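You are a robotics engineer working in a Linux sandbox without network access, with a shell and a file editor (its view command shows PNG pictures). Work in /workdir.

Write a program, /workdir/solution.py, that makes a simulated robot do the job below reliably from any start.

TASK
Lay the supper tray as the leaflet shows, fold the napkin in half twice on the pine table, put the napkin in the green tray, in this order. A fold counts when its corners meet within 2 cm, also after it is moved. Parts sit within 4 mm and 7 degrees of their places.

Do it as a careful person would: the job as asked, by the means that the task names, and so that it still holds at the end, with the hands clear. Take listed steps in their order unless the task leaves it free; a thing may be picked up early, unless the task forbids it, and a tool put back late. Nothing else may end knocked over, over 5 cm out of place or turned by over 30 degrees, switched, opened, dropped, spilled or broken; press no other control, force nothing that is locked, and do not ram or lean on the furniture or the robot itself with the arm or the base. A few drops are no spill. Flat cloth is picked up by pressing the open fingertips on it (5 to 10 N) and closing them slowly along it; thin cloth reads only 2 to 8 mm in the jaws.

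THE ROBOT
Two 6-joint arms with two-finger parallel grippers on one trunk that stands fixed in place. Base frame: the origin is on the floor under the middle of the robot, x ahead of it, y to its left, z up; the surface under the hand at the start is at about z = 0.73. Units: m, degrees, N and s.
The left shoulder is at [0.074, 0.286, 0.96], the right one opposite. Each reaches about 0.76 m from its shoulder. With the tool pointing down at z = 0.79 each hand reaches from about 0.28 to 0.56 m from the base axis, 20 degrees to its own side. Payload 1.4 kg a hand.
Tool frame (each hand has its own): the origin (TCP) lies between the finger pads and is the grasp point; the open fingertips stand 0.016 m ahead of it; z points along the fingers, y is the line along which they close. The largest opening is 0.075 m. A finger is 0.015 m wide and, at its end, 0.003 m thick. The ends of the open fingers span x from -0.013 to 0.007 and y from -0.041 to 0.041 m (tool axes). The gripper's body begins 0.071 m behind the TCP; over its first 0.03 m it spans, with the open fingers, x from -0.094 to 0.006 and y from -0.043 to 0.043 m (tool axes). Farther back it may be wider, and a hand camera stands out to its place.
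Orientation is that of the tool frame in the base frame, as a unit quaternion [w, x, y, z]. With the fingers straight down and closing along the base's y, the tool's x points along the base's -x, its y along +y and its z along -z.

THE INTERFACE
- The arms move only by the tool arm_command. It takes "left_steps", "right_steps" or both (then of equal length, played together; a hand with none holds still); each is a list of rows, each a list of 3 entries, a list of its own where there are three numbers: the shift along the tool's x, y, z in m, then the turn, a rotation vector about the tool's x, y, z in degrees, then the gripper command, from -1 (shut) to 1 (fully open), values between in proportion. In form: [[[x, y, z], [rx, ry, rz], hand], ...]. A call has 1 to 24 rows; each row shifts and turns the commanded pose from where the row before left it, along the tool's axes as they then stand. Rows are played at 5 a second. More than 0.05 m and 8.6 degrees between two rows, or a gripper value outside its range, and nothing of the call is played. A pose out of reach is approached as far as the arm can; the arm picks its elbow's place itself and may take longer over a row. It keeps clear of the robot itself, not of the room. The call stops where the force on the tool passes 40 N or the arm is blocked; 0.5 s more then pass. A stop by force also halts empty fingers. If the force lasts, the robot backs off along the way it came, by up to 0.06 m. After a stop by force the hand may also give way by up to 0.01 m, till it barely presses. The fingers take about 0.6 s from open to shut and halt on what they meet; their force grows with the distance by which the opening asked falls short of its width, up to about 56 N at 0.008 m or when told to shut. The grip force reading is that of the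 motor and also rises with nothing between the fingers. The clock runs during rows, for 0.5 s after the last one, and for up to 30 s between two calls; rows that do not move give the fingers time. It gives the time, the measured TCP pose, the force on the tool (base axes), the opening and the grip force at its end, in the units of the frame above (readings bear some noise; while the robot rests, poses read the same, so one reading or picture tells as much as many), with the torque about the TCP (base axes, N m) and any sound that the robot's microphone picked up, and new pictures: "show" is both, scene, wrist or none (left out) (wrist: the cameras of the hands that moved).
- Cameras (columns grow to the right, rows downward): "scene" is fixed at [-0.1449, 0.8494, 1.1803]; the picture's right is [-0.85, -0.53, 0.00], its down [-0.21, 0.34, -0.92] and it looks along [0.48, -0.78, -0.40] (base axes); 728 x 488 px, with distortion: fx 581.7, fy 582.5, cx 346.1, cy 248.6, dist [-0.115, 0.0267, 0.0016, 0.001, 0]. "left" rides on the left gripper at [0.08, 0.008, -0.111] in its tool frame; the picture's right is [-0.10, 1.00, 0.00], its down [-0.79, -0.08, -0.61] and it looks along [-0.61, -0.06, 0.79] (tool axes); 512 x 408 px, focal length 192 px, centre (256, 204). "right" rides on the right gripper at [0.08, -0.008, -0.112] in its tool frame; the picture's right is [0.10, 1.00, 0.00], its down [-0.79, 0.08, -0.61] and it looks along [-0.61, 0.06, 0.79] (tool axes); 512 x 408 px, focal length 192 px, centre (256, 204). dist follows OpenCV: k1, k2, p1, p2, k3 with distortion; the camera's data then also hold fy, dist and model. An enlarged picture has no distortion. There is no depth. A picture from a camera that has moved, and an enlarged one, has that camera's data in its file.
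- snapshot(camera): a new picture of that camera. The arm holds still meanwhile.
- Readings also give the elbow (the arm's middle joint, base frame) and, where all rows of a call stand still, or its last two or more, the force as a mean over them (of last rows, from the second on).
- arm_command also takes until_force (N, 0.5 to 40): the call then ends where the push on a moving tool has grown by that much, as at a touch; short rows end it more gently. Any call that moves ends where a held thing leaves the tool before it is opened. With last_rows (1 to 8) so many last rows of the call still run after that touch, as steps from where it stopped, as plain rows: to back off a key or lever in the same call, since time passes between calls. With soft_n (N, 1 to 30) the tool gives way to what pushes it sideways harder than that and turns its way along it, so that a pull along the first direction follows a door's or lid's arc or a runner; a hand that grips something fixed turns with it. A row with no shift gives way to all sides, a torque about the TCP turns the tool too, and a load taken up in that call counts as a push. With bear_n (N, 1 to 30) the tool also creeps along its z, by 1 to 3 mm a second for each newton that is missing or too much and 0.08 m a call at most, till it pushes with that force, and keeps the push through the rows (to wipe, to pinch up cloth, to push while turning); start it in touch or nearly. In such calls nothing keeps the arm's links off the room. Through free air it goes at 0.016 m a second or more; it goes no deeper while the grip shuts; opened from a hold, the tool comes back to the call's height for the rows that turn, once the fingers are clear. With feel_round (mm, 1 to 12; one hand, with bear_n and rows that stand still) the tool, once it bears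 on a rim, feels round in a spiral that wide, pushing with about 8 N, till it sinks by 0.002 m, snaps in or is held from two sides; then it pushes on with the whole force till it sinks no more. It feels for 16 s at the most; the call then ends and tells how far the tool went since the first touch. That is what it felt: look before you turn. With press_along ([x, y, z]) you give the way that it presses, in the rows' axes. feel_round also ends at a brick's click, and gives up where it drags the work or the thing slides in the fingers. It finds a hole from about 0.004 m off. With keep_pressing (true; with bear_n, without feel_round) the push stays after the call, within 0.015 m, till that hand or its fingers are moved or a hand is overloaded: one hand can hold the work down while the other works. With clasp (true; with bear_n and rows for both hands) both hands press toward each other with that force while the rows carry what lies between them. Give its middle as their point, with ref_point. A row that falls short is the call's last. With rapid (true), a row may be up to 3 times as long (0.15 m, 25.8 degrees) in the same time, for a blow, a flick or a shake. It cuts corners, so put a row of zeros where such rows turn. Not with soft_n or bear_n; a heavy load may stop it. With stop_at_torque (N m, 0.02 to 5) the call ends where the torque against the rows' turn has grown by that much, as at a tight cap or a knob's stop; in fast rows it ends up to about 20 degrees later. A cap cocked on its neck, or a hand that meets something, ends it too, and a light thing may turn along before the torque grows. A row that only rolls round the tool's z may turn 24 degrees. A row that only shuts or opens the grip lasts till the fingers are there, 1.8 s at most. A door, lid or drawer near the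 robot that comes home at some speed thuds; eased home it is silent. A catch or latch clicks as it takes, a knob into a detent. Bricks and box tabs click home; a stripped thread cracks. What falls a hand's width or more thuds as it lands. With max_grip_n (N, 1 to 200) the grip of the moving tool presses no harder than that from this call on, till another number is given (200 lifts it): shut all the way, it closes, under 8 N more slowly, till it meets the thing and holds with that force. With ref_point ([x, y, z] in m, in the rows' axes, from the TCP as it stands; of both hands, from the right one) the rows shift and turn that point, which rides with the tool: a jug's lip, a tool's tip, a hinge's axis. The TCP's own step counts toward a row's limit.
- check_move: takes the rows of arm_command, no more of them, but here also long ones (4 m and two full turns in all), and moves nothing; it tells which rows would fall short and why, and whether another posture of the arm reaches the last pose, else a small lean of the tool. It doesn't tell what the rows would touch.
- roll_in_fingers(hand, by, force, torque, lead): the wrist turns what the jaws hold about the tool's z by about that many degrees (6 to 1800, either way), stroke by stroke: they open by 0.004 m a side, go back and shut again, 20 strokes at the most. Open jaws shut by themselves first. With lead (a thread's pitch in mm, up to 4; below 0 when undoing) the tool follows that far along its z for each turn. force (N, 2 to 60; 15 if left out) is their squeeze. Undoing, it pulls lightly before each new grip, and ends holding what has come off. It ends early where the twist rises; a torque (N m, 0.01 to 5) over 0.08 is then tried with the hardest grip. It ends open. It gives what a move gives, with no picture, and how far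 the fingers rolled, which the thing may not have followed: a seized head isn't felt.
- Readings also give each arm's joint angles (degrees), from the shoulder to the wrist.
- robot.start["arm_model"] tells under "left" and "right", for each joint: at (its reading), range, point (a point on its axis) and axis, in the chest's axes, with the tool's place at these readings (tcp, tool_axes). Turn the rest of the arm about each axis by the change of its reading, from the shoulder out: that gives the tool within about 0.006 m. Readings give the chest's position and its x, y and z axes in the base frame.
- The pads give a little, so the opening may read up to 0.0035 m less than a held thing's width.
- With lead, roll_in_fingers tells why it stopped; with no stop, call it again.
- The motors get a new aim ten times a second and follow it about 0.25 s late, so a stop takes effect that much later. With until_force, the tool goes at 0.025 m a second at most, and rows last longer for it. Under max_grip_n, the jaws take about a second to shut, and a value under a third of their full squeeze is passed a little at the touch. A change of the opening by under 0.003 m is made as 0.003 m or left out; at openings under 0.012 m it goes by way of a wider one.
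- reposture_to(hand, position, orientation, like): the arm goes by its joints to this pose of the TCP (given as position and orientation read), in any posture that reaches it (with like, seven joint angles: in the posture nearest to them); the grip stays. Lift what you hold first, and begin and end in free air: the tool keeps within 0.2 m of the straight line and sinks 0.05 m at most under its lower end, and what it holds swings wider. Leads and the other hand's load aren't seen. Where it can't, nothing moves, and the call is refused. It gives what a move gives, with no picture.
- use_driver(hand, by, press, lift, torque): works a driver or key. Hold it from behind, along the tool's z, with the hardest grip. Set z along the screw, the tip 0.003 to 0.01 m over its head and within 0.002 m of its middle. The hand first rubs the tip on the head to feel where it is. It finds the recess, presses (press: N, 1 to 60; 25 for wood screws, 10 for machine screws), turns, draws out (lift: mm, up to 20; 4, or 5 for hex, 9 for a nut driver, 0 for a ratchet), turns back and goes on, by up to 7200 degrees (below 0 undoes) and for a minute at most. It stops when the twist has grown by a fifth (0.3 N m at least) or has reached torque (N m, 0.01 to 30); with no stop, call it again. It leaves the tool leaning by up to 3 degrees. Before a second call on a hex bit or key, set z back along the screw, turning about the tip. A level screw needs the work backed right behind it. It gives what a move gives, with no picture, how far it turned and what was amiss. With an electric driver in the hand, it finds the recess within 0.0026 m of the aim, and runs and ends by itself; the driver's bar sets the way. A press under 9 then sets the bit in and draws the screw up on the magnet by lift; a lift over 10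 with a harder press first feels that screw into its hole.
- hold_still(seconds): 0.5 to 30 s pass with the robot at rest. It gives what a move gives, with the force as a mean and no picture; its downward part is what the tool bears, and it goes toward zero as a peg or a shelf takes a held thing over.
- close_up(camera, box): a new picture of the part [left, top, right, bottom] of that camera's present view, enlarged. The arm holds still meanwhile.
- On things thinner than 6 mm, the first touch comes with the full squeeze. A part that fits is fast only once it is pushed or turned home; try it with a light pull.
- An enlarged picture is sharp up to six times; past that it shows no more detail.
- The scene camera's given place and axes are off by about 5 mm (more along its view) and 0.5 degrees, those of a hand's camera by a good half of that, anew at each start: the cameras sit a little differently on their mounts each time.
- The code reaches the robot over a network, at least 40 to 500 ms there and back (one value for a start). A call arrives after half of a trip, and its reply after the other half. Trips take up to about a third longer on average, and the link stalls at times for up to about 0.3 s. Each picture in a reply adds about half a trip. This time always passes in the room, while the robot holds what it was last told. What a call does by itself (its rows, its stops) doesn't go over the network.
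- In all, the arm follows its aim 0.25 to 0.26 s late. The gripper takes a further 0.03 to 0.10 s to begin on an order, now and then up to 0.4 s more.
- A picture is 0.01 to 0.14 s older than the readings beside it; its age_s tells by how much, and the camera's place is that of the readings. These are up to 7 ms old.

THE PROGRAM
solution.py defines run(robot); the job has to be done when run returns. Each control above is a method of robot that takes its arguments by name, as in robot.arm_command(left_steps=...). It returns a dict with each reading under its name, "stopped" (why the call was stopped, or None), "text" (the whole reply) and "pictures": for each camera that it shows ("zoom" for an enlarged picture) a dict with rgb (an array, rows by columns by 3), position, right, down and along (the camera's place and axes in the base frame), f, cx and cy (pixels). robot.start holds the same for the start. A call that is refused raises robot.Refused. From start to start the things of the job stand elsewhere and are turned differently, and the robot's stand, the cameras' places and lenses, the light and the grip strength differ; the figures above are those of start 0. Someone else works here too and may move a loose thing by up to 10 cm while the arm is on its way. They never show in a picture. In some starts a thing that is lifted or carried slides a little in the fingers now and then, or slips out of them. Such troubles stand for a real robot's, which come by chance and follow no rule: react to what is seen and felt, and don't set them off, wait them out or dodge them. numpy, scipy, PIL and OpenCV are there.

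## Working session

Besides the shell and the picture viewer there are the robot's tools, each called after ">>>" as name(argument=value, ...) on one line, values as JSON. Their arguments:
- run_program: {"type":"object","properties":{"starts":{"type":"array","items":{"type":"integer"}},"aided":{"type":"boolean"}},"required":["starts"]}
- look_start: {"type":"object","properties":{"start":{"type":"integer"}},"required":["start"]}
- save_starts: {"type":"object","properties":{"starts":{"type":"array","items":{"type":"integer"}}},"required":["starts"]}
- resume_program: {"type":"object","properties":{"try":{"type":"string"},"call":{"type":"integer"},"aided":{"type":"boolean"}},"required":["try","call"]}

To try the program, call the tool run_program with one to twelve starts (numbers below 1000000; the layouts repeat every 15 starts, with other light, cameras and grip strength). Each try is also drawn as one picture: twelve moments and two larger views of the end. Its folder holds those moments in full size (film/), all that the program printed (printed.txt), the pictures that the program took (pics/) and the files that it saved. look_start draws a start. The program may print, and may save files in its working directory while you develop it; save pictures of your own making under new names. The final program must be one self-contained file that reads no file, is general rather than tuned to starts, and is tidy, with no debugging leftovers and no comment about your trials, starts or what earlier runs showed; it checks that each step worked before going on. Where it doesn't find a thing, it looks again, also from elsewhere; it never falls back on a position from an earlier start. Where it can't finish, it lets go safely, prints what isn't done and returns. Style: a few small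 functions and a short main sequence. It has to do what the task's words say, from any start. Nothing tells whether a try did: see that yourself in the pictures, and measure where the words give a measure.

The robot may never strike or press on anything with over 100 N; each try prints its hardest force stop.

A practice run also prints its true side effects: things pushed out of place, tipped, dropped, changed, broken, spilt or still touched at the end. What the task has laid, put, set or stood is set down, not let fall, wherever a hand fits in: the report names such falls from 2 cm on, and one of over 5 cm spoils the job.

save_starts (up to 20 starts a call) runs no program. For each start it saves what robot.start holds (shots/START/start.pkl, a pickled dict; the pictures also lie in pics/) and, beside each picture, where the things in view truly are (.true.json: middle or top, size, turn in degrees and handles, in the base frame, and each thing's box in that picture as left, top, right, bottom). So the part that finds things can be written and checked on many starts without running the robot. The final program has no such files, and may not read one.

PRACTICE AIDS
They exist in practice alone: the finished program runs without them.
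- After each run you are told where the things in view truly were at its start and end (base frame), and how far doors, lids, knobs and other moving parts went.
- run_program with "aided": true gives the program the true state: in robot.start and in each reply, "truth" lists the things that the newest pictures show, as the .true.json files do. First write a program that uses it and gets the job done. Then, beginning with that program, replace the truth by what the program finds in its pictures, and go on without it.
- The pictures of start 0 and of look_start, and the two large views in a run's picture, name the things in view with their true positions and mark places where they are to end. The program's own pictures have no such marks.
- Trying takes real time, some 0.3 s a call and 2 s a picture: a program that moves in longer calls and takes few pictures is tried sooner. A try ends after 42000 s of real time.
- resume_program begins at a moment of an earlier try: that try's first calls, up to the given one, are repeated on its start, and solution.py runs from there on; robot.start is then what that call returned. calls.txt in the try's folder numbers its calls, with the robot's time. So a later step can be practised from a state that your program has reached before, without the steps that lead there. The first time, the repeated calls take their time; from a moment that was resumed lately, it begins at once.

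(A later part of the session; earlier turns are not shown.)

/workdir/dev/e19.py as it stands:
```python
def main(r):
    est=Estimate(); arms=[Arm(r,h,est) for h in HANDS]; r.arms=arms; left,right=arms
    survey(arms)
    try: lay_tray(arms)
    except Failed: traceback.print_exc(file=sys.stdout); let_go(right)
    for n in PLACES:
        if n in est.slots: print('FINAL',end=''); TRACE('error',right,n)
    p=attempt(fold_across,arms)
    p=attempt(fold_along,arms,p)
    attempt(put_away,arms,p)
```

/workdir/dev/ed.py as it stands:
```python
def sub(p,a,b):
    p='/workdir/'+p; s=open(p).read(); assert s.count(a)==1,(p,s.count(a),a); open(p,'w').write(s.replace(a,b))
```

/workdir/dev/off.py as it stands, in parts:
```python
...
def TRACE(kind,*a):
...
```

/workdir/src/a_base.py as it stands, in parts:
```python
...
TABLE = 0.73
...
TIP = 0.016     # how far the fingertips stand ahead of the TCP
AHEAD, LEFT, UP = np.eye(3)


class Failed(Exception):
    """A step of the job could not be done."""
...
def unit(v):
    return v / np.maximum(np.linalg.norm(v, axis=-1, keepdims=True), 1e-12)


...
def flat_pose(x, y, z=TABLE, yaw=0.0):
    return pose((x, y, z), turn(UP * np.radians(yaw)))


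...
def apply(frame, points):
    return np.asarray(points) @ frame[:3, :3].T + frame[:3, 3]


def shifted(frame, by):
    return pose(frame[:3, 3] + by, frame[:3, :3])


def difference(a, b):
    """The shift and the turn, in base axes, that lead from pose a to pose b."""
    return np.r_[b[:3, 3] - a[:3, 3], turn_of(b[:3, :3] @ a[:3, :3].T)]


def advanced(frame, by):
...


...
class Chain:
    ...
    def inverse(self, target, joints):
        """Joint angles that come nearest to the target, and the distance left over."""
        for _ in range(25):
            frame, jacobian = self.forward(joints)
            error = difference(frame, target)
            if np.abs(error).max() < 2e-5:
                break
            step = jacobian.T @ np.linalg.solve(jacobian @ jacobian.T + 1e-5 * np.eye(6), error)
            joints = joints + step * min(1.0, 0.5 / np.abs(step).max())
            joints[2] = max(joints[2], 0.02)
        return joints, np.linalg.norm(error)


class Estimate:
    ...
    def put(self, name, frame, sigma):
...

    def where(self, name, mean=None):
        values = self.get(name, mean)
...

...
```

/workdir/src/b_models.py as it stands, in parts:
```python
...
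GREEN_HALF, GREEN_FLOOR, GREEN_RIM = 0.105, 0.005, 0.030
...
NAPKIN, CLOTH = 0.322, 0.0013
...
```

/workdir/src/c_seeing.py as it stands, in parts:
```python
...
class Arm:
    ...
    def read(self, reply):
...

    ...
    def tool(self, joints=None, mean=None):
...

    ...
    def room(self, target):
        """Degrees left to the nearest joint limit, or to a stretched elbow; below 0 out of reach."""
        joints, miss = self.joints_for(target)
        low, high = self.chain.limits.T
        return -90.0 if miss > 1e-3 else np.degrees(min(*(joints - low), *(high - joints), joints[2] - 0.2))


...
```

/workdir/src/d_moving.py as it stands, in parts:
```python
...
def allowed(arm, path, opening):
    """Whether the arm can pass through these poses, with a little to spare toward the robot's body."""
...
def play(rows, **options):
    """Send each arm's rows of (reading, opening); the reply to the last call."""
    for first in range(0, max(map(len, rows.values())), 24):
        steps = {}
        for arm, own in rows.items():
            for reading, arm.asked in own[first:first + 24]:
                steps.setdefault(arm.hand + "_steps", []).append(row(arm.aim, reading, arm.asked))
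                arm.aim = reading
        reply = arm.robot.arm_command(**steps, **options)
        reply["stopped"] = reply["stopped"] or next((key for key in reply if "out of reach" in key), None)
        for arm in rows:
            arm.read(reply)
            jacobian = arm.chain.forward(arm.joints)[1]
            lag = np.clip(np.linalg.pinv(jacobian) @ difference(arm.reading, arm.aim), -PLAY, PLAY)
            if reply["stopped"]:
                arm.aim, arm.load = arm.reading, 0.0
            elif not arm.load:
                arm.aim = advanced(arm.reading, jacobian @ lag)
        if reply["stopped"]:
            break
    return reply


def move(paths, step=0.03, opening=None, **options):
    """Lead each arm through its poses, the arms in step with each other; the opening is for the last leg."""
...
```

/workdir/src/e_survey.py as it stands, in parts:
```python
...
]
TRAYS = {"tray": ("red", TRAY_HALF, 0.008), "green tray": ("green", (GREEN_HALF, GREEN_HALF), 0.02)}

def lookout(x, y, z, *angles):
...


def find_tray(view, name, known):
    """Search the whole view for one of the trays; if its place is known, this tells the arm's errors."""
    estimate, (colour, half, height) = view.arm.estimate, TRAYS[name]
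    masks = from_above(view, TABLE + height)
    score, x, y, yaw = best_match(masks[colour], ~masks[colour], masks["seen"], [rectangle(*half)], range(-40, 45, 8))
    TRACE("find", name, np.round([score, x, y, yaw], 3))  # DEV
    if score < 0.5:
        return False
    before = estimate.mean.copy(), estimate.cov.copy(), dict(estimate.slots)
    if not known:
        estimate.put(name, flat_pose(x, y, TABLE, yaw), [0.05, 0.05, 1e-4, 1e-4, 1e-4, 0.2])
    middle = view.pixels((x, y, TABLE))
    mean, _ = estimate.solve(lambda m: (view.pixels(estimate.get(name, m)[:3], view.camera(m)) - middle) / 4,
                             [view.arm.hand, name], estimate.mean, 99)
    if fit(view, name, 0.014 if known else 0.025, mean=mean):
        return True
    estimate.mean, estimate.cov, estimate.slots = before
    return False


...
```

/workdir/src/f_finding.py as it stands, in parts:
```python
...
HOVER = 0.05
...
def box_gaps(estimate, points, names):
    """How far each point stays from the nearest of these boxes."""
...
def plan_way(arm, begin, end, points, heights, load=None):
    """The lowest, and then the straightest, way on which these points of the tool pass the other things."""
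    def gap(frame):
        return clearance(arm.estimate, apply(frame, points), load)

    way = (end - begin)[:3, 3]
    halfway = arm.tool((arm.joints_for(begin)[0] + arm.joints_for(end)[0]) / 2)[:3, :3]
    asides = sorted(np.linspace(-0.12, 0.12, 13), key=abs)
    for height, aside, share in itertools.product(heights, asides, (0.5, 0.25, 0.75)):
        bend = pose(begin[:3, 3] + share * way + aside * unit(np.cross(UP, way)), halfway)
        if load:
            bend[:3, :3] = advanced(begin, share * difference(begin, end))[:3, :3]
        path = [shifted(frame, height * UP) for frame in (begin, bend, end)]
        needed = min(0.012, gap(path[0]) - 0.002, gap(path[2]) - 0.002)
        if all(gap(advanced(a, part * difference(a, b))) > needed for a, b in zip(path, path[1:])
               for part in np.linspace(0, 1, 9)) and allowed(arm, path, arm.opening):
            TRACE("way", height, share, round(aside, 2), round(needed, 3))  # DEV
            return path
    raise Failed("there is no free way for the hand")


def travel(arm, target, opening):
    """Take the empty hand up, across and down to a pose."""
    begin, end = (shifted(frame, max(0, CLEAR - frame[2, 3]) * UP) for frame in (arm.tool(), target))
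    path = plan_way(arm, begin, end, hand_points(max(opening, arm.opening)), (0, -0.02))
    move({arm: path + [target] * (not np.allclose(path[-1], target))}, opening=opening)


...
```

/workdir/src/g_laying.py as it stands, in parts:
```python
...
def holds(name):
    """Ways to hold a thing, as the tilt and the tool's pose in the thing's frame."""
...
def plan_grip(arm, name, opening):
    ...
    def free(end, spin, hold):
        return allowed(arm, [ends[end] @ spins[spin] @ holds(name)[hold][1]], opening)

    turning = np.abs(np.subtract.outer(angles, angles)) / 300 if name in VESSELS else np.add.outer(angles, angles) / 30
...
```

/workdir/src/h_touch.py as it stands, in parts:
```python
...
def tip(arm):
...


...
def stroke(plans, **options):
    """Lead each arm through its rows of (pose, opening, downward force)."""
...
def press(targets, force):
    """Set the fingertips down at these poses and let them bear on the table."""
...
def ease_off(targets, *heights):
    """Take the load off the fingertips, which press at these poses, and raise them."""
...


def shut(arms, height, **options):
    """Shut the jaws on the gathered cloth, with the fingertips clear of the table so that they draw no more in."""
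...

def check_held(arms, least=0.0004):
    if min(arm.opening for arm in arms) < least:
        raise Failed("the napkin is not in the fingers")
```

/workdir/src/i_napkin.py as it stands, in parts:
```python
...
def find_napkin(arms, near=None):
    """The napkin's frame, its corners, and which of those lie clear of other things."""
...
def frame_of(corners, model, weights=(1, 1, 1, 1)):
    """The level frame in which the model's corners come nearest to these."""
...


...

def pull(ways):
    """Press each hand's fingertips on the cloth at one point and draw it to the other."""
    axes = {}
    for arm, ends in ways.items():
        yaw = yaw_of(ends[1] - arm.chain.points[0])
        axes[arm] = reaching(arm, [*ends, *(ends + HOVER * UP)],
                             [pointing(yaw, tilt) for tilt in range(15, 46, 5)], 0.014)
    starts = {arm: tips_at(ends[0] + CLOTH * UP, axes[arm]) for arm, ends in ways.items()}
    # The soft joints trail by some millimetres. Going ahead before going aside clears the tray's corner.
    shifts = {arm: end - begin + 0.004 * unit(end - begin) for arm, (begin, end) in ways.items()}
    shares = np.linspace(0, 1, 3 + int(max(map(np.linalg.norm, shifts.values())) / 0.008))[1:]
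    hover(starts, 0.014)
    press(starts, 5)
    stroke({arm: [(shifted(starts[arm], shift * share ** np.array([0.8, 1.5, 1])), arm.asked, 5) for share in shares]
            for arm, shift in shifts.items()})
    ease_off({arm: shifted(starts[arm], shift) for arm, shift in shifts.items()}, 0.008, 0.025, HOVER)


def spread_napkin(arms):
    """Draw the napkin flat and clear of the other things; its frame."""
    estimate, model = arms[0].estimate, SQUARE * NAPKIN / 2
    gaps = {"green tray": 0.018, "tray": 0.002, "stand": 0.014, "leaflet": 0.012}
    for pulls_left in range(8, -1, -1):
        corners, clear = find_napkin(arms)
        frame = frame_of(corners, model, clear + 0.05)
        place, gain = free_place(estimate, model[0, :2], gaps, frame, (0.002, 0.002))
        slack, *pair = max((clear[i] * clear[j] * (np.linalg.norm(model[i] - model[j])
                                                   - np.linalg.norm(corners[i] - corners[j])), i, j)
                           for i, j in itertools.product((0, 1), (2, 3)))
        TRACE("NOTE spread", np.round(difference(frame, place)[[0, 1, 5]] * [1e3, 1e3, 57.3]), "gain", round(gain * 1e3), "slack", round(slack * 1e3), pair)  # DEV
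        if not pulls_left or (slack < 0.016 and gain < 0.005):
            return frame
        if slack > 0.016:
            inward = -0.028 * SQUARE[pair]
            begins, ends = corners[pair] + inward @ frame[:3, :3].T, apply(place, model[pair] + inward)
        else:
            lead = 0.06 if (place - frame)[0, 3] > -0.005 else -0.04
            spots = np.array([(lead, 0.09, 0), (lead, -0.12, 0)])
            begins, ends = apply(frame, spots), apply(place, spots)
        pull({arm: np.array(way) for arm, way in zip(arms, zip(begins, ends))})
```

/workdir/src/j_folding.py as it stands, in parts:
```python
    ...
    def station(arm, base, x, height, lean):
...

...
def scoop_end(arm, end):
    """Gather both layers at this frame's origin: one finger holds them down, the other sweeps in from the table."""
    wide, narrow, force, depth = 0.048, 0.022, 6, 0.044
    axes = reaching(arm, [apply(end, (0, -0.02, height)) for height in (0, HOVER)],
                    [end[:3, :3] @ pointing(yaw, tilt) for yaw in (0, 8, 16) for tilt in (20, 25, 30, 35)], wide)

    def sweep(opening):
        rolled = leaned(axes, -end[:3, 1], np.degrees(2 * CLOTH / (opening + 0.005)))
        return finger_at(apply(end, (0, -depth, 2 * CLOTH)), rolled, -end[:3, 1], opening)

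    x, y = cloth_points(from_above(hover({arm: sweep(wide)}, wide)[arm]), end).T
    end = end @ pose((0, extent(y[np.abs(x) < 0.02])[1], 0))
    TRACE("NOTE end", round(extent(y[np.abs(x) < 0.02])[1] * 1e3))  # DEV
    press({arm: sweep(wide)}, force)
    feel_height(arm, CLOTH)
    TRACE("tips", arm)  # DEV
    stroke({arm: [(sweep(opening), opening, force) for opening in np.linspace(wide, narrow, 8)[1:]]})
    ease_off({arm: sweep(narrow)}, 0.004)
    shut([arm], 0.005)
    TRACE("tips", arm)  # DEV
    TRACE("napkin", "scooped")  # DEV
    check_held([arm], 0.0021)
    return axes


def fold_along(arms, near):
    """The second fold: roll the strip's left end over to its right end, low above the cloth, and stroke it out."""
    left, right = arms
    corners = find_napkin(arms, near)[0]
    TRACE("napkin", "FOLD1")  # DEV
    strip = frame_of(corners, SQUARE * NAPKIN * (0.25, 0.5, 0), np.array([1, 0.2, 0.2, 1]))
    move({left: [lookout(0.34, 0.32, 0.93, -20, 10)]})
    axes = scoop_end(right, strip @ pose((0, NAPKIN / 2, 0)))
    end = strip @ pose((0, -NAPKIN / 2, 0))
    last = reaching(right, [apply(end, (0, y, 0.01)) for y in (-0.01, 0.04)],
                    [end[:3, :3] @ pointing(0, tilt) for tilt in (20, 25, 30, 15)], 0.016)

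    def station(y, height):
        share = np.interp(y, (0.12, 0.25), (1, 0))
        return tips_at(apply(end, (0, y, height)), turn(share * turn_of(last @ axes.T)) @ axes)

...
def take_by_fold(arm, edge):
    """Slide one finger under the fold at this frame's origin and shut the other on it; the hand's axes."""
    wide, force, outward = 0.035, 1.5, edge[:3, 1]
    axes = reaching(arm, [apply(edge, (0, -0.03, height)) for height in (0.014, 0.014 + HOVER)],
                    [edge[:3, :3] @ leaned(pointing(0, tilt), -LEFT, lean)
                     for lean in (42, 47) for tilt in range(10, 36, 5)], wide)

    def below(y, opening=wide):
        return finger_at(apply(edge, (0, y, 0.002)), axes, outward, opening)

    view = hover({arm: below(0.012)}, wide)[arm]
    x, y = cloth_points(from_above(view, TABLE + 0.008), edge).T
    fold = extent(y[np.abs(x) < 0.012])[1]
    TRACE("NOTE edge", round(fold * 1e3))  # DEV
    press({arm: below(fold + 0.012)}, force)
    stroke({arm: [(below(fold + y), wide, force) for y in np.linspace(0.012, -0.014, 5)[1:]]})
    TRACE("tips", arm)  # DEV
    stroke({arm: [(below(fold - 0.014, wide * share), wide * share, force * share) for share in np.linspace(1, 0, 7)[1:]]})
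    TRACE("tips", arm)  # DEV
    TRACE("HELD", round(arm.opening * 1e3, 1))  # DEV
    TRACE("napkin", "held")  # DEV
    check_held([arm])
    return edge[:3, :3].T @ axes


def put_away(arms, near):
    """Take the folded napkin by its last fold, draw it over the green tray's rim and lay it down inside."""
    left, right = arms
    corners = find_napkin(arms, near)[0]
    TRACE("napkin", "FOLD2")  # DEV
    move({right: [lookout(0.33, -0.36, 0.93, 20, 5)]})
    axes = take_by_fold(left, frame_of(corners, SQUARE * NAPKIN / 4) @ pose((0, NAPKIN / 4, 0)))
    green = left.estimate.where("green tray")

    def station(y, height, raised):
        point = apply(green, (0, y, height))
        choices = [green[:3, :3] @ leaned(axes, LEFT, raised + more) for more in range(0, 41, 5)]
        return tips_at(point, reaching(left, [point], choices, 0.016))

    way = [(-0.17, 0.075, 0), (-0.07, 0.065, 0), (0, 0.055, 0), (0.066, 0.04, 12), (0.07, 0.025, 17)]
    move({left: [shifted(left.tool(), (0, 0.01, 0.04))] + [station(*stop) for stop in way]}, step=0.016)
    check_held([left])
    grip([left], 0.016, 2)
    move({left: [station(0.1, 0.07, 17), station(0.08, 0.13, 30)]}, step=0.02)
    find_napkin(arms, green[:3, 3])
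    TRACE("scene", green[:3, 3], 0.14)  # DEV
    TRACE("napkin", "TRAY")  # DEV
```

View /workdir/dev/m1.jpg

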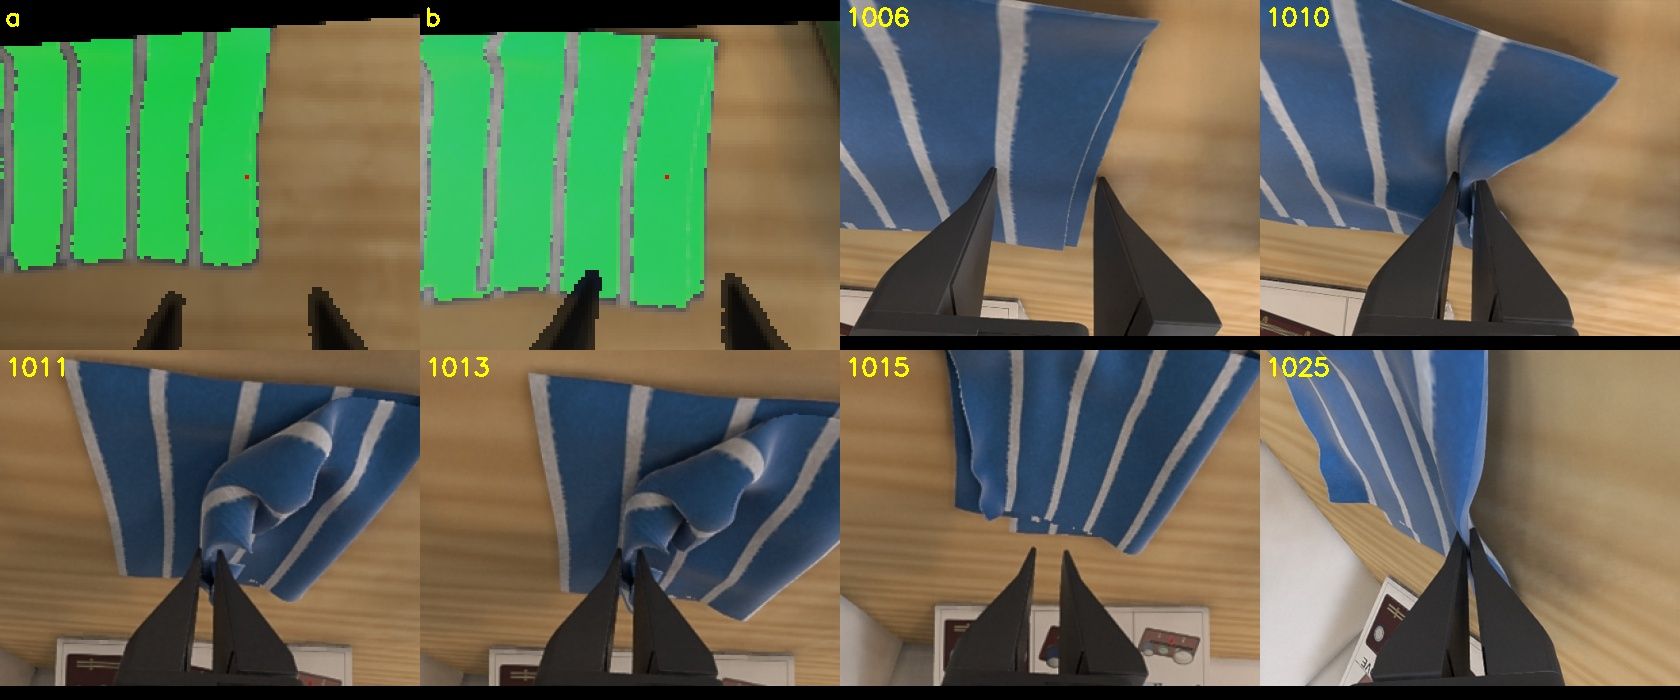

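```bash
cd /workdir/dev; python3 - <<'E'
from ed import sub
sub('src/a_base.py','joints[2] = max(joints[2], 0.02)','joints[2] = max(joints[2], STRETCHED - 0.15)')
sub('src/a_base.py','AHEAD, LEFT, UP = np.eye(3)\n','STRETCHED = np.radians(25)    # with less bend in its elbow an arm no longer follows well\nAHEAD, LEFT, UP = np.eye(3)\n')
sub('src/c_seeing.py','''        return -90.0 if miss > 1e-3 else np.degrees(min(*(joints - low), *(high - joints), joints[2] - 0.2))
''','''        margins = [*(joints - low), *(high - joints), 2 * (joints[2] - STRETCHED)]
        return -90.0 if miss > 1e-3 else np.degrees(min(margins))

    def drawn_in(self, reading):
        """This reading, or one nearer to the shoulder if it would stretch the elbow."""
        for _ in range(20):
            if self.chain.inverse(reading, self.joints)[0][2] > STRETCHED - 0.02:
                break
            reading = shifted(reading, 0.004 * unit((self.chain.points[0] - reading[:3, 3]) * (1, 1, 0)))
        return reading
''')
sub('src/d_moving.py','''                steps.setdefault(''','''                reading = arm.drawn_in(reading)
                steps.setdefault(''')
sub('src/f_finding.py','''    for height, aside, share in itertools.product(heights, asides, (0.5, 0.25, 0.75)):
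''','''    usable = functools.cache(lambda up: allowed(arm, [shifted(frame, up * UP) for frame in (begin, end)], arm.opening))
    for height, aside, share in itertools.product(heights, asides, (0.5, 0.25, 0.75)):
        if aside and not usable(height):
            continue
''')
sub('src/f_finding.py','sorted(np.linspace(-0.12, 0.12, 13), key=abs)','sorted(np.arange(-6, 7) * 0.02, key=abs)')
sub('src/f_finding.py','(0, -0.02))','(0, -0.02, -0.035))')
sub('src/g_laying.py','''        return allowed(arm, [ends[end] @ spins[spin] @ holds(name)[hold][1]], opening)
''','''        tool = ends[end] @ spins[spin] @ holds(name)[hold][1]
        return allowed(arm, [shifted(tool, (-0.003, 0, HOVER)), tool], opening)
''')
# scoop
sub('src/j_folding.py','0.048, 0.022, 6, 0.044','0.052, 0.022, 6, 0.044')
sub('src/j_folding.py','''    ease_off({arm: sweep(narrow)}, 0.004)
    shut([arm], 0.005)
''','''    ease_off({arm: advanced(arm.tool(), 0.3 * difference(arm.tool(), sweep(narrow)))}, 0.004, 0.008)
    TRACE("tips", arm)  # DEV
    shut([arm], 0.008)
''')
sub('src/j_folding.py','''    check_held([arm], 0.0021)
''','''    if not 0.0021 < arm.opening < 0.004:
        raise Failed("the fingers do not hold the two layers neatly")
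''')
sub('src/h_touch.py','''def check_held(arms, least=0.0004):
    if min(arm.opening for arm in arms) < least:''','''def check_held(arms):
    if min(arm.opening for arm in arms) < 0.0004:''')
# carry
sub('src/j_folding.py','wide, force, outward = 0.035, 1.5, edge[:3, 1]','wide, depth, outward = 0.04, 0.018, edge[:3, 1]')
s=open('../src/j_folding.py').read()
a=s.index('    press({arm: below(fold + 0.012)}'); b=s.index('    TRACE("HELD", round(arm.opening')
s=s[:a]+'''    press({arm: below(fold + 0.01)}, 2.5)
    edge = shifted(edge, (arm.tool() - below(0))[2, 3] * UP)
    stroke({arm: [(below(fold + y), wide, 0.3) for y in np.linspace(0.01, -depth - 0.005, 6)]})
    TRACE("drift", "under", {arm: below(fold - depth)})  # DEV
    TRACE("tips", arm)  # DEV
    stroke({arm: [(below(fold - depth, opening), opening, 0) for opening in np.linspace(wide, 0, 7)[1:]]})
    TRACE("drift", "shut", {arm: below(fold - depth, 0)})  # DEV
    TRACE("tips", arm)  # DEV
'''+s[b:]
s=s.replace('''    move({left: [shifted(left.tool(), (0, 0.01, 0.04))] + [station(*stop) for stop in way]}, step=0.016)
    check_held([left])
''','''    move({left: [shifted(left.tool(), (0, 0.02, 0.03))]}, step=0.012)
    for stop in way:
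        move({left: [station(*stop)]}, step=0.016)
        check_held([left])
        TRACE("scene", tip(left) - (0, 0.06, 0.02), 0.17)  # DEV
        TRACE("napkin", "carried")  # DEV
''')
s=s.replace('lookout(0.34, 0.32, 0.93, -20, 10)','lookout(0.3, 0.2, 1.02, -10, 15)')
open('../src/j_folding.py','w').write(s)
# spread
sub('src/i_napkin.py','def pull(ways):','def pull(ways, force=5):')
sub('src/i_napkin.py','press(starts, 5)','press(starts, force)')
sub('src/i_napkin.py','''arm.asked, 5) for share in shares]
            for arm''','''arm.asked, force)
                  for share in shares] for arm''')
sub('src/i_napkin.py','end - begin + 0.004 * unit','end - begin + 0.007 * unit')
sub('src/i_napkin.py','''def spread_napkin(''','''def free_corner(arms, corner, frame):
    """Hold the napkin down and draw the green tray off the corner that is caught under it."""
    left, right = arms
    green = left.estimate.where("green tray")
    away = unit(green[:3, 3] - corner)
    inside = green[:3, 3] + 0.035 * away + (GREEN_FLOOR - CLOTH) * UP
    spot = apply(frame, np.clip(apply(np.linalg.inv(frame), corner - 0.11 * away), -0.135, 0.135))
    pull({left: np.array([inside, inside + 0.028 * away]), right: np.array([spot, spot - 0.02 * away])}, 16)
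    left.estimate.put("green tray", shifted(green, 0.01 * away), ON_TABLE)


def spread_napkin(''')
sub('src/e_survey.py','''estimate.put(name, flat_pose(x, y, TABLE, yaw), [0.05, 0.05, 1e-4, 1e-4, 1e-4, 0.2])''','estimate.put(name, flat_pose(x, y, TABLE, yaw), ON_TABLE)')
sub('src/e_survey.py','''TRAYS = {''','''ON_TABLE = [0.05, 0.05, 1e-4, 1e-4, 1e-4, 0.2]    # how uncertain the place and the turn of a tray are at first
TRAYS = {''')
sub('src/i_napkin.py','''    for pulls_left in range(8, -1, -1):
        corners, clear = find_napkin(arms)
        frame = frame_of(corners, model, clear + 0.05)
''','''    corners = np.zeros((4, 3))
    for pulls in range(9):
        before, (corners, clear) = corners, find_napkin(arms)
        frame = frame_of(corners, model, clear + 0.05)
        caught = (np.linalg.norm(corners - before, axis=1) < 0.006) & (box_gaps(estimate, corners, ["green tray"]) < 0.003)
        if caught.any():
            TRACE("NOTE caught")  # DEV
            free_corner(arms, corners[caught][0], frame)
            continue
''')
sub('src/i_napkin.py','''        if not pulls_left or (slack < 0.016 and gain < 0.005):
            return frame
''','''        if slack < 0.016 and gain < 0.008 + 0.001 * pulls:
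            break
''')
sub('src/i_napkin.py','''zip(begins, ends))})
''','''zip(begins, ends))})
    return frame
''')
E
python3 build.py e19.py
```

```text
1689 lines
```

>>> run_program(starts=[106,107,108,124,110,111,112,114,115,132,118,119], aided=true)

```text
start 106: the program ran to its end; ended at 518 s after 508 calls; force stops 0; side effects: none; picture: runs/030_start106/film.png
truly, at the start (base frame, m): rice bowl middle [0.477, -0.196, 0.757], turned 130.0 degrees; relish dish middle [0.606, -0.365, 0.743], turned -120.0 degrees; tea cup middle [0.466, -0.363, 0.759], turned 29.0 degrees; long chopstick middle [0.221, 0.05, 0.747], turned 74.0 degrees; long chopstick middle [0.257, 0.04, 0.747], turned 74.0 degrees; napkin middle [0.42, 0.042, 0.734], its own corners [[0.575, -0.134, 0.731], [0.593, 0.187, 0.731], [0.283, 0.211, 0.759], [0.253, -0.107, 0.731]], 100% lying open; pine table top [0.548, -0.01, 0.73], turned 90.0 degrees; basket top [0.294, 0.297, 0.735], turned -102.0 degrees; chopstick stand middle [0.239, 0.045, 0.736], turned -106.0 degrees; supper tray middle [0.283, -0.285, 0.742], turned -90.0 degrees; green tray middle [0.294, 0.297, 0.745], turned -102.0 degrees
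truly, at the end (base frame, m): rice bowl middle [0.306, -0.206, 0.762], turned 129.0 degrees; relish dish middle [0.313, -0.303, 0.748], turned -165.0 degrees; tea cup middle [0.314, -0.378, 0.764], turned 29.0 degrees; long chopstick middle [0.222, -0.327, 0.753], turned 90.0 degrees; long chopstick middle [0.236, -0.285, 0.753], turned 90.0 degrees; napkin middle [0.292, 0.31, 0.739], its own corners [[0.359, 0.214, 0.736], [0.35, 0.219, 0.737], [0.359, 0.241, 0.738], [0.349, 0.213, 0.736]], 27% lying open; pine table top [0.548, -0.01, 0.73], turned 90.0 degrees; basket top [0.294, 0.297, 0.735], turned -102.0 degrees; chopstick stand middle [0.239, 0.045, 0.736], turned -106.0 degrees; green tray middle [0.294, 0.297, 0.745], turned -102.0 degrees; supper tray middle [0.283, -0.285, 0.742], turned -90.0 degrees

start 107: the program ran to its end; ended at 343 s after 210 calls; force stops 0; side effects: none; picture: runs/030_start107/film.png
truly, at the start (base frame, m): rice bowl middle [0.527, -0.211, 0.757], turned 98.0 degrees; relish dish middle [0.48, -0.416, 0.743], turned 88.0 degrees; tea cup middle [0.563, -0.382, 0.759], turned 96.0 degrees; long chopstick middle [0.27, -0.046, 0.747], turned 100.0 degrees; long chopstick middle [0.308, -0.04, 0.747], turned 100.0 degrees; napkin middle [0.457, 0.002, 0.736], its own corners [[0.628, -0.159, 0.731], [0.611, 0.164, 0.732], [0.297, 0.149, 0.75], [0.314, -0.163, 0.755]], 98% lying open; pine table top [0.598, -0.06, 0.73], turned 90.0 degrees; basket top [0.368, 0.228, 0.735], turned -87.0 degrees; supper tray middle [0.333, -0.335, 0.742], turned -90.0 degrees; chopstick stand middle [0.289, -0.043, 0.736], turned -80.0 degrees; green tray middle [0.368, 0.228, 0.745], turned -87.0 degrees
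truly, at the end (base frame, m): rice bowl middle [0.356, -0.257, 0.762], turned 105.0 degrees; relish dish middle [0.364, -0.352, 0.748], turned 89.0 degrees; tea cup middle [0.362, -0.429, 0.764], turned 96.0 degrees; long chopstick middle [0.268, -0.335, 0.753], turned 90.0 degrees; long chopstick middle [0.282, -0.336, 0.753], turned 90.0 degrees; napkin middle [0.481, -0.031, 0.731], its own corners [[0.654, -0.182, 0.731], [0.622, 0.136, 0.731], [0.314, 0.111, 0.731], [0.361, -0.197, 0.731]], 96% lying open; pine table top [0.598, -0.06, 0.73], turned 90.0 degrees; basket top [0.368, 0.228, 0.735], turned -87.0 degrees; green tray middle [0.368, 0.228, 0.745], turned -87.0 degrees; chopstick stand middle [0.289, -0.043, 0.736], turned -80.0 degrees; supper tray middle [0.333, -0.335, 0.742], turned -90.0 degrees

start 108: the program ran to its end; ended at 392 s after 328 calls; force stops 0; side effects: none; picture: runs/030_start108/film.png
truly, at the start (base frame, m): rice bowl middle [0.502, -0.192, 0.757], turned 67.0 degrees; relish dish middle [0.44, -0.312, 0.743], turned 60.0 degrees; tea cup middle [0.56, -0.415, 0.759], turned -74.0 degrees; long chopstick middle [0.233, 0.084, 0.747], turned 101.0 degrees; long chopstick middle [0.271, 0.092, 0.747], turned 101.0 degrees; napkin middle [0.417, 0.042, 0.732], its own corners [[0.544, -0.157, 0.731], [0.61, 0.159, 0.731], [0.3, 0.223, 0.751], [0.233, -0.076, 0.731]], 100% lying open; pine table top [0.548, -0.01, 0.73], turned 90.0 degrees; basket top [0.363, 0.327, 0.735], turned -92.0 degrees; chopstick stand middle [0.252, 0.088, 0.736], turned -79.0 degrees; supper tray middle [0.283, -0.285, 0.742], turned -90.0 degrees; green tray middle [0.363, 0.327, 0.745], turned -92.0 degrees
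truly, at the end (base frame, m): rice bowl middle [0.306, -0.206, 0.762], turned 69.0 degrees; relish dish middle [0.313, -0.302, 0.748], turned 60.0 degrees; tea cup middle [0.314, -0.378, 0.764], turned -74.0 degrees; long chopstick middle [0.218, -0.284, 0.753], turned 90.0 degrees; long chopstick middle [0.233, -0.285, 0.753], turned 90.0 degrees; napkin middle [0.36, 0.33, 0.739], its own corners [[0.437, 0.24, 0.736], [0.43, 0.244, 0.737], [0.434, 0.273, 0.739], [0.432, 0.251, 0.736]], 27% lying open; pine table top [0.548, -0.01, 0.73], turned 90.0 degrees; basket top [0.363, 0.327, 0.735], turned -92.0 degrees; chopstick stand middle [0.252, 0.088, 0.736], turned -79.0 degrees; supper tray middle [0.283, -0.285, 0.742], turned -90.0 degrees; green tray middle [0.363, 0.327, 0.745], turned -92.0 degrees

start 124: the program ran to its end; ended at 697 s after 382 calls; force stops 0; side effects: none; picture: runs/030_start124/film.png
truly, at the start (base frame, m): rice bowl middle [0.593, -0.245, 0.757], turned -170.0 degrees; relish dish middle [0.555, -0.375, 0.743], turned 107.0 degrees; tea cup middle [0.656, -0.368, 0.759], turned 129.0 degrees; long chopstick middle [0.318, -0.061, 0.747], turned 112.0 degrees; long chopstick middle [0.354, -0.047, 0.747], turned 112.0 degrees; napkin middle [0.572, -0.002, 0.731], its own corners [[0.726, -0.18, 0.731], [0.748, 0.142, 0.731], [0.426, 0.169, 0.735], [0.405, -0.153, 0.731]], 100% lying open; pine table top [0.648, -0.06, 0.73], turned 90.0 degrees; basket top [0.424, 0.273, 0.735], turned -80.0 degrees; supper tray middle [0.383, -0.335, 0.742], turned -90.0 degrees; chopstick stand middle [0.336, -0.054, 0.736], turned -68.0 degrees; green tray middle [0.424, 0.273, 0.745], turned -80.0 degrees
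truly, at the end (base frame, m): rice bowl middle [0.406, -0.256, 0.762], turned -168.0 degrees; relish dish middle [0.414, -0.353, 0.748], turned 107.0 degrees; tea cup middle [0.412, -0.429, 0.764], turned 129.0 degrees; long chopstick middle [0.319, -0.334, 0.753], turned 90.0 degrees; long chopstick middle [0.333, -0.334, 0.753], turned 89.0 degrees; napkin middle [0.629, 0.022, 0.734], its own corners [[0.731, -0.16, 0.731], [0.764, 0.16, 0.731], [0.47, 0.163, 0.735], [0.525, -0.136, 0.731]], 77% lying open; pine table top [0.648, -0.06, 0.73], turned 90.0 degrees; basket top [0.45, 0.265, 0.735], turned -71.0 degrees; chopstick stand middle [0.336, -0.054, 0.736], turned -68.0 degrees; supper tray middle [0.383, -0.335, 0.742], turned -90.0 degrees; green tray middle [0.45, 0.265, 0.745], turned -71.0 degrees

start 110: the program ran to its end; ended at 286 s after 238 calls; force stops 0; side effects: none; picture: runs/030_start110/film.png
truly, at the start (base frame, m): rice bowl middle [0.551, -0.182, 0.757], turned -3.0 degrees; relish dish middle [0.693, -0.255, 0.743], turned -23.0 degrees; tea cup middle [0.689, -0.398, 0.759], turned 164.0 degrees; long chopstick middle [0.317, 0.026, 0.747], turned 75.0 degrees; long chopstick middle [0.354, 0.016, 0.747], turned 75.0 degrees; napkin middle [0.565, 0.021, 0.73], its own corners [[0.734, -0.143, 0.731], [0.727, 0.179, 0.731], [0.404, 0.177, 0.731], [0.412, -0.144, 0.731]], 100% lying open; pine table top [0.648, -0.01, 0.73], turned 90.0 degrees; basket top [0.406, 0.296, 0.735], turned -75.0 degrees; chopstick stand middle [0.335, 0.021, 0.736], turned -105.0 degrees; supper tray middle [0.383, -0.285, 0.742], turned -90.0 degrees; green tray middle [0.406, 0.296, 0.745], turned -75.0 degrees
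truly, at the end (base frame, m): rice bowl middle [0.407, -0.207, 0.762], turned -1.0 degrees; relish dish middle [0.413, -0.305, 0.748], turned -9.0 degrees; tea cup middle [0.413, -0.38, 0.764], turned 148.0 degrees; long chopstick middle [0.336, -0.285, 0.753], turned 90.0 degrees; long chopstick middle [0.32, -0.285, 0.753], turned 90.0 degrees; napkin middle [0.559, 0.02, 0.731], its own corners [[0.723, -0.141, 0.731], [0.712, 0.178, 0.731], [0.406, 0.176, 0.731], [0.413, -0.143, 0.731]], 99% lying open; pine table top [0.648, -0.01, 0.73], turned 90.0 degrees; basket top [0.406, 0.296, 0.735], turned -75.0 degrees; green tray middle [0.406, 0.296, 0.745], turned -75.0 degrees; supper tray middle [0.383, -0.285, 0.742], turned -90.0 degrees; chopstick stand middle [0.335, 0.021, 0.736], turned -105.0 degrees; supper tray leaflet middle [0.897, -0.178, 0.863], turned -81.0 degrees; mailer leaflet middle [0.627, 0.205, 0.498], turned -90.0 degrees; lunch box leaflet middle [0.627, -0.225, 0.498], turned -90.0 degrees

start 111: the program ran to its end; ended at 160 s after 114 calls; force stops 0; side effects: none; picture: runs/030_start111/film.png
truly, at the start (base frame, m): rice bowl middle [0.517, -0.218, 0.757], turned -164.0 degrees; relish dish middle [0.717, -0.376, 0.743], turned 162.0 degrees; tea cup middle [0.495, -0.363, 0.759], turned 15.0 degrees; long chopstick middle [0.286, -0.032, 0.747], turned 96.0 degrees; long chopstick middle [0.324, -0.028, 0.747], turned 96.0 degrees; napkin middle [0.481, -0.026, 0.74], its own corners [[0.608, -0.142, 0.731], [0.602, 0.091, 0.731], [0.378, 0.108, 0.731], [0.386, -0.133, 0.731]], 55% lying open; pine table top [0.598, -0.06, 0.73], turned 90.0 degrees; basket top [0.439, 0.25, 0.735], turned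 -102.0 degrees; chopstick stand middle [0.305, -0.03, 0.736], turned -84.0 degrees; supper tray middle [0.333, -0.335, 0.742], turned -90.0 degrees; green tray middle [0.439, 0.25, 0.745], turned -102.0 degrees
truly, at the end (base frame, m): rice bowl middle [0.356, -0.257, 0.762], turned -162.0 degrees; relish dish middle [0.363, -0.351, 0.748], turned -152.0 degrees; tea cup middle [0.363, -0.429, 0.764], turned 15.0 degrees; long chopstick middle [0.286, -0.032, 0.747], turned 96.0 degrees; long chopstick middle [0.324, -0.028, 0.747], turned 96.0 degrees; napkin middle [0.481, -0.026, 0.74], its own corners [[0.608, -0.142, 0.731], [0.602, 0.091, 0.731], [0.378, 0.108, 0.731], [0.386, -0.133, 0.731]], 55% lying open; pine table top [0.598, -0.06, 0.73], turned 90.0 degrees; basket top [0.439, 0.25, 0.735], turned -102.0 degrees; chopstick stand middle [0.305, -0.03, 0.736], turned -84.0 degrees; supper tray middle [0.333, -0.335, 0.742], turned -90.0 degrees; green tray middle [0.439, 0.25, 0.745], turned -102.0 degrees

start 112: the program ran to its end; ended at 381 s after 281 calls; force stops 0; side effects: none; picture: runs/030_start112/film.png
truly, at the start (base frame, m): rice bowl middle [0.62, -0.2, 0.757], turned -170.0 degrees; relish dish middle [0.544, -0.357, 0.743], turned 109.0 degrees; tea cup middle [0.695, -0.385, 0.759], turned 22.0 degrees; long chopstick middle [0.29, 0.008, 0.747], turned 87.0 degrees; long chopstick middle [0.328, 0.005, 0.747], turned 87.0 degrees; napkin middle [0.507, 0.036, 0.731], its own corners [[0.673, -0.132, 0.731], [0.672, 0.191, 0.731], [0.351, 0.195, 0.735], [0.35, -0.124, 0.731]], 100% lying open; pine table top [0.648, -0.01, 0.73], turned 90.0 degrees; basket top [0.482, 0.301, 0.735], turned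 -89.0 degrees; chopstick stand middle [0.309, 0.006, 0.736], turned -93.0 degrees; supper tray middle [0.383, -0.285, 0.742], turned -90.0 degrees; green tray middle [0.482, 0.301, 0.745], turned -89.0 degrees
truly, at the end (base frame, m): rice bowl middle [0.406, -0.206, 0.762], turned -167.0 degrees; relish dish middle [0.412, -0.302, 0.748], turned 111.0 degrees; tea cup middle [0.412, -0.378, 0.764], turned 7.0 degrees; long chopstick middle [0.318, -0.282, 0.753], turned 90.0 degrees; long chopstick middle [0.331, -0.282, 0.753], turned 90.0 degrees; napkin middle [0.474, 0.314, 0.739], its own corners [[0.565, 0.242, 0.736], [0.553, 0.245, 0.738], [0.555, 0.267, 0.738], [0.553, 0.237, 0.736]], 27% lying open; pine table top [0.648, -0.01, 0.73], turned 90.0 degrees; basket top [0.482, 0.301, 0.735], turned -89.0 degrees; supper tray middle [0.383, -0.285, 0.742], turned -90.0 degrees; chopstick stand middle [0.309, 0.006, 0.736], turned -93.0 degrees; green tray middle [0.482, 0.301, 0.745], turned -89.0 degrees

start 114: the program ran to its end; ended at 371 s after 273 calls; force stops 0; side effects: none; picture: runs/030_start114/film.png
truly, at the start (base frame, m): rice bowl middle [0.616, -0.17, 0.757], turned 131.0 degrees; relish dish middle [0.693, -0.307, 0.743], turned 80.0 degrees; tea cup middle [0.561, -0.358, 0.759], turned -165.0 degrees; long chopstick middle [0.319, 0.01, 0.747], turned 93.0 degrees; long chopstick middle [0.357, 0.012, 0.747], turned 93.0 degrees; napkin middle [0.54, 0.046, 0.732], its own corners [[0.688, -0.137, 0.731], [0.719, 0.184, 0.731], [0.404, 0.191, 0.768], [0.368, -0.093, 0.734]], 100% lying open; pine table top [0.648, -0.01, 0.73], turned 90.0 degrees; basket top [0.452, 0.296, 0.735], turned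 -90.0 degrees; supper tray middle [0.383, -0.285, 0.742], turned -90.0 degrees; chopstick stand middle [0.338, 0.011, 0.736], turned -87.0 degrees; green tray middle [0.452, 0.296, 0.745], turned -90.0 degrees
truly, at the end (base frame, m): rice bowl middle [0.406, -0.206, 0.762], turned 135.0 degrees; relish dish middle [0.415, -0.303, 0.748], turned 173.0 degrees; tea cup middle [0.413, -0.38, 0.764], turned -164.0 degrees; long chopstick middle [0.318, -0.284, 0.753], turned 90.0 degrees; long chopstick middle [0.334, -0.285, 0.753], turned 90.0 degrees; napkin middle [0.442, 0.3, 0.741], its own corners [[0.516, 0.209, 0.737], [0.503, 0.214, 0.738], [0.512, 0.239, 0.738], [0.513, 0.214, 0.736]], 26% lying open; pine table top [0.648, -0.01, 0.73], turned 90.0 degrees; basket top [0.452, 0.296, 0.735], turned -90.0 degrees; chopstick stand middle [0.338, 0.011, 0.736], turned -87.0 degrees; supper tray middle [0.383, -0.285, 0.742], turned -90.0 degrees; green tray middle [0.452, 0.296, 0.745], turned -90.0 degrees

start 115: the program ran to its end; ended at 152 s after 112 calls; force stops 0; side effects: none; picture: runs/030_start115/film.png
truly, at the start (base frame, m): rice bowl middle [0.601, -0.277, 0.757], turned 127.0 degrees; relish dish middle [0.547, -0.458, 0.743], turned 118.0 degrees; tea cup middle [0.65, -0.457, 0.759], turned 7.0 degrees; long chopstick middle [0.338, -0.084, 0.747], turned 94.0 degrees; long chopstick middle [0.376, -0.081, 0.747], turned 94.0 degrees; napkin middle [0.521, -0.045, 0.735], its own corners [[0.669, -0.227, 0.731], [0.698, 0.095, 0.731], [0.385, 0.123, 0.751], [0.356, -0.188, 0.741]], 100% lying open; pine table top [0.648, -0.11, 0.73], turned 90.0 degrees; basket top [0.413, 0.197, 0.735], turned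 -92.0 degrees; chopstick stand middle [0.357, -0.082, 0.736], turned -86.0 degrees; supper tray middle [0.383, -0.385, 0.742], turned -90.0 degrees; green tray middle [0.413, 0.197, 0.745], turned -92.0 degrees
truly, at the end (base frame, m): rice bowl middle [0.405, -0.307, 0.762], turned 122.0 degrees; relish dish middle [0.414, -0.403, 0.748], turned 103.0 degrees; tea cup middle [0.412, -0.478, 0.764], turned -8.0 degrees; long chopstick middle [0.338, -0.084, 0.747], turned 94.0 degrees; long chopstick middle [0.376, -0.081, 0.747], turned 94.0 degrees; napkin middle [0.521, -0.045, 0.735], its own corners [[0.669, -0.227, 0.731], [0.698, 0.095, 0.731], [0.385, 0.123, 0.751], [0.356, -0.188, 0.741]], 100% lying open; pine table top [0.648, -0.11, 0.73], turned 90.0 degrees; basket top [0.413, 0.197, 0.735], turned -92.0 degrees; chopstick stand middle [0.357, -0.082, 0.736], turned -86.0 degrees; green tray middle [0.413, 0.197, 0.745], turned -92.0 degrees; supper tray middle [0.383, -0.385, 0.742], turned -90.0 degrees

start 132: the program ran to its end; ended at 475 s after 544 calls; force stops 0; side effects: none; picture: runs/030_start132/film.png
truly, at the start (base frame, m): rice bowl middle [0.494, -0.279, 0.757], turned 98.0 degrees; relish dish middle [0.625, -0.34, 0.743], turned -23.0 degrees; tea cup middle [0.429, -0.463, 0.759], turned -127.0 degrees; long chopstick middle [0.204, -0.093, 0.747], turned 101.0 degrees; long chopstick middle [0.241, -0.086, 0.747], turned 101.0 degrees; napkin middle [0.46, -0.045, 0.733], its own corners [[0.608, -0.227, 0.731], [0.638, 0.094, 0.731], [0.33, 0.125, 0.761], [0.288, -0.188, 0.731]], 100% lying open; pine table top [0.548, -0.11, 0.73], turned 90.0 degrees; basket top [0.413, 0.203, 0.735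], turned -70.0 degrees; chopstick stand middle [0.222, -0.09, 0.736], turned -79.0 degrees; supper tray middle [0.283, -0.385, 0.742], turned -90.0 degrees; green tray middle [0.413, 0.203, 0.745], turned -70.0 degrees
truly, at the end (base frame, m): rice bowl middle [0.306, -0.307, 0.762], turned 97.0 degrees; relish dish middle [0.315, -0.404, 0.748], turned -83.0 degrees; tea cup middle [0.314, -0.477, 0.764], turned -127.0 degrees; long chopstick middle [0.204, -0.093, 0.747], turned 101.0 degrees; long chopstick middle [0.241, -0.086, 0.747], turned 101.0 degrees; napkin middle [0.402, 0.212, 0.739], its own corners [[0.512, 0.167, 0.736], [0.494, 0.162, 0.738], [0.489, 0.185, 0.739], [0.503, 0.161, 0.736]], 27% lying open; pine table top [0.548, -0.11, 0.73], turned 90.0 degrees; basket top [0.413, 0.203, 0.735], turned -70.0 degrees; supper tray middle [0.283, -0.385, 0.742], turned -90.0 degrees; chopstick stand middle [0.222, -0.09, 0.736], turned -79.0 degrees; green tray middle [0.413, 0.203, 0.745], turned -70.0 degrees

start 118: the program ran to its end; ended at 279 s after 190 calls; force stops 0; side effects: none; picture: runs/030_start118/film.png
truly, at the start (base frame, m): rice bowl middle [0.527, -0.175, 0.757], turned 95.0 degrees; relish dish middle [0.569, -0.304, 0.743], turned 71.0 degrees; tea cup middle [0.519, -0.417, 0.759], turned -30.0 degrees; long chopstick middle [0.225, 0.083, 0.747], turned 114.0 degrees; long chopstick middle [0.26, 0.098, 0.747], turned 114.0 degrees; napkin middle [0.453, 0.034, 0.731], its own corners [[0.646, -0.102, 0.731], [0.589, 0.216, 0.731], [0.271, 0.164, 0.731], [0.328, -0.147, 0.741]], 100% lying open; pine table top [0.548, -0.01, 0.73], turned 90.0 degrees; basket top [0.353, 0.321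, 0.735], turned -91.0 degrees; chopstick stand middle [0.242, 0.091, 0.736], turned -66.0 degrees; supper tray middle [0.283, -0.285, 0.742], turned -90.0 degrees; green tray middle [0.353, 0.321, 0.745], turned -91.0 degrees
truly, at the end (base frame, m): rice bowl middle [0.306, -0.206, 0.762], turned 97.0 degrees; relish dish middle [0.311, -0.302, 0.748], turned 86.0 degrees; tea cup middle [0.312, -0.378, 0.764], turned -29.0 degrees; long chopstick middle [0.225, 0.083, 0.747], turned 114.0 degrees; long chopstick middle [0.258, 0.101, 0.747], turned 114.0 degrees; napkin middle [0.352, 0.332, 0.739], its own corners [[0.438, 0.255, 0.736], [0.434, 0.26, 0.737], [0.436, 0.283, 0.739], [0.426, 0.249, 0.736]], 27% lying open; pine table top [0.548, -0.01, 0.73], turned 90.0 degrees; basket top [0.353, 0.321, 0.735], turned -91.0 degrees; chopstick stand middle [0.242, 0.091, 0.736], turned -66.0 degrees; supper tray middle [0.283, -0.285, 0.742], turned -90.0 degrees; green tray middle [0.353, 0.321, 0.745], turned -91.0 degrees

start 119: the program ran to its end; ended at 406 s after 326 calls; force stops 0; side effects: none; picture: runs/030_start119/film.png
truly, at the start (base frame, m): rice bowl middle [0.632, -0.486, 0.757], turned 58.0 degrees; relish dish middle [0.623, -0.267, 0.743], turned 57.0 degrees; tea cup middle [0.487, -0.494, 0.759], turned -146.0 degrees; long chopstick middle [0.266, -0.039, 0.747], turned 115.0 degrees; long chopstick middle [0.301, -0.023, 0.747], turned 115.0 degrees; napkin middle [0.518, -0.054, 0.731], its own corners [[0.684, -0.222, 0.731], [0.684, 0.1, 0.731], [0.365, 0.099, 0.753], [0.362, -0.216, 0.731]], 100% lying open; pine table top [0.598, -0.11, 0.73], turned 90.0 degrees; basket top [0.373, 0.207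, 0.735], turned -82.0 degrees; chopstick stand middle [0.284, -0.031, 0.736], turned -65.0 degrees; green tray middle [0.373, 0.207, 0.745], turned -82.0 degrees; supper tray middle [0.333, -0.385, 0.742], turned -90.0 degrees
truly, at the end (base frame, m): rice bowl middle [0.355, -0.306, 0.762], turned 51.0 degrees; relish dish middle [0.364, -0.403, 0.748], turned -18.0 degrees; tea cup middle [0.363, -0.481, 0.764], turned -161.0 degrees; long chopstick middle [0.268, -0.383, 0.753], turned 90.0 degrees; long chopstick middle [0.284, -0.386, 0.753], turned 90.0 degrees; napkin middle [0.536, -0.103, 0.732], its own corners [[0.61, -0.27, 0.732], [0.612, 0.053, 0.733], [0.607, 0.052, 0.732], [0.603, -0.269, 0.731]], 51% lying open; pine table top [0.598, -0.11, 0.73], turned 90.0 degrees; basket top [0.373, 0.207, 0.735], turned -82.0 degrees; green tray middle [0.373, 0.207, 0.745], turned -82.0 degrees; chopstick stand middle [0.284, -0.031, 0.736], turned -65.0 degrees; supper tray leaflet middle [0.845, -0.208, 0.863], turned -87.0 degrees
```

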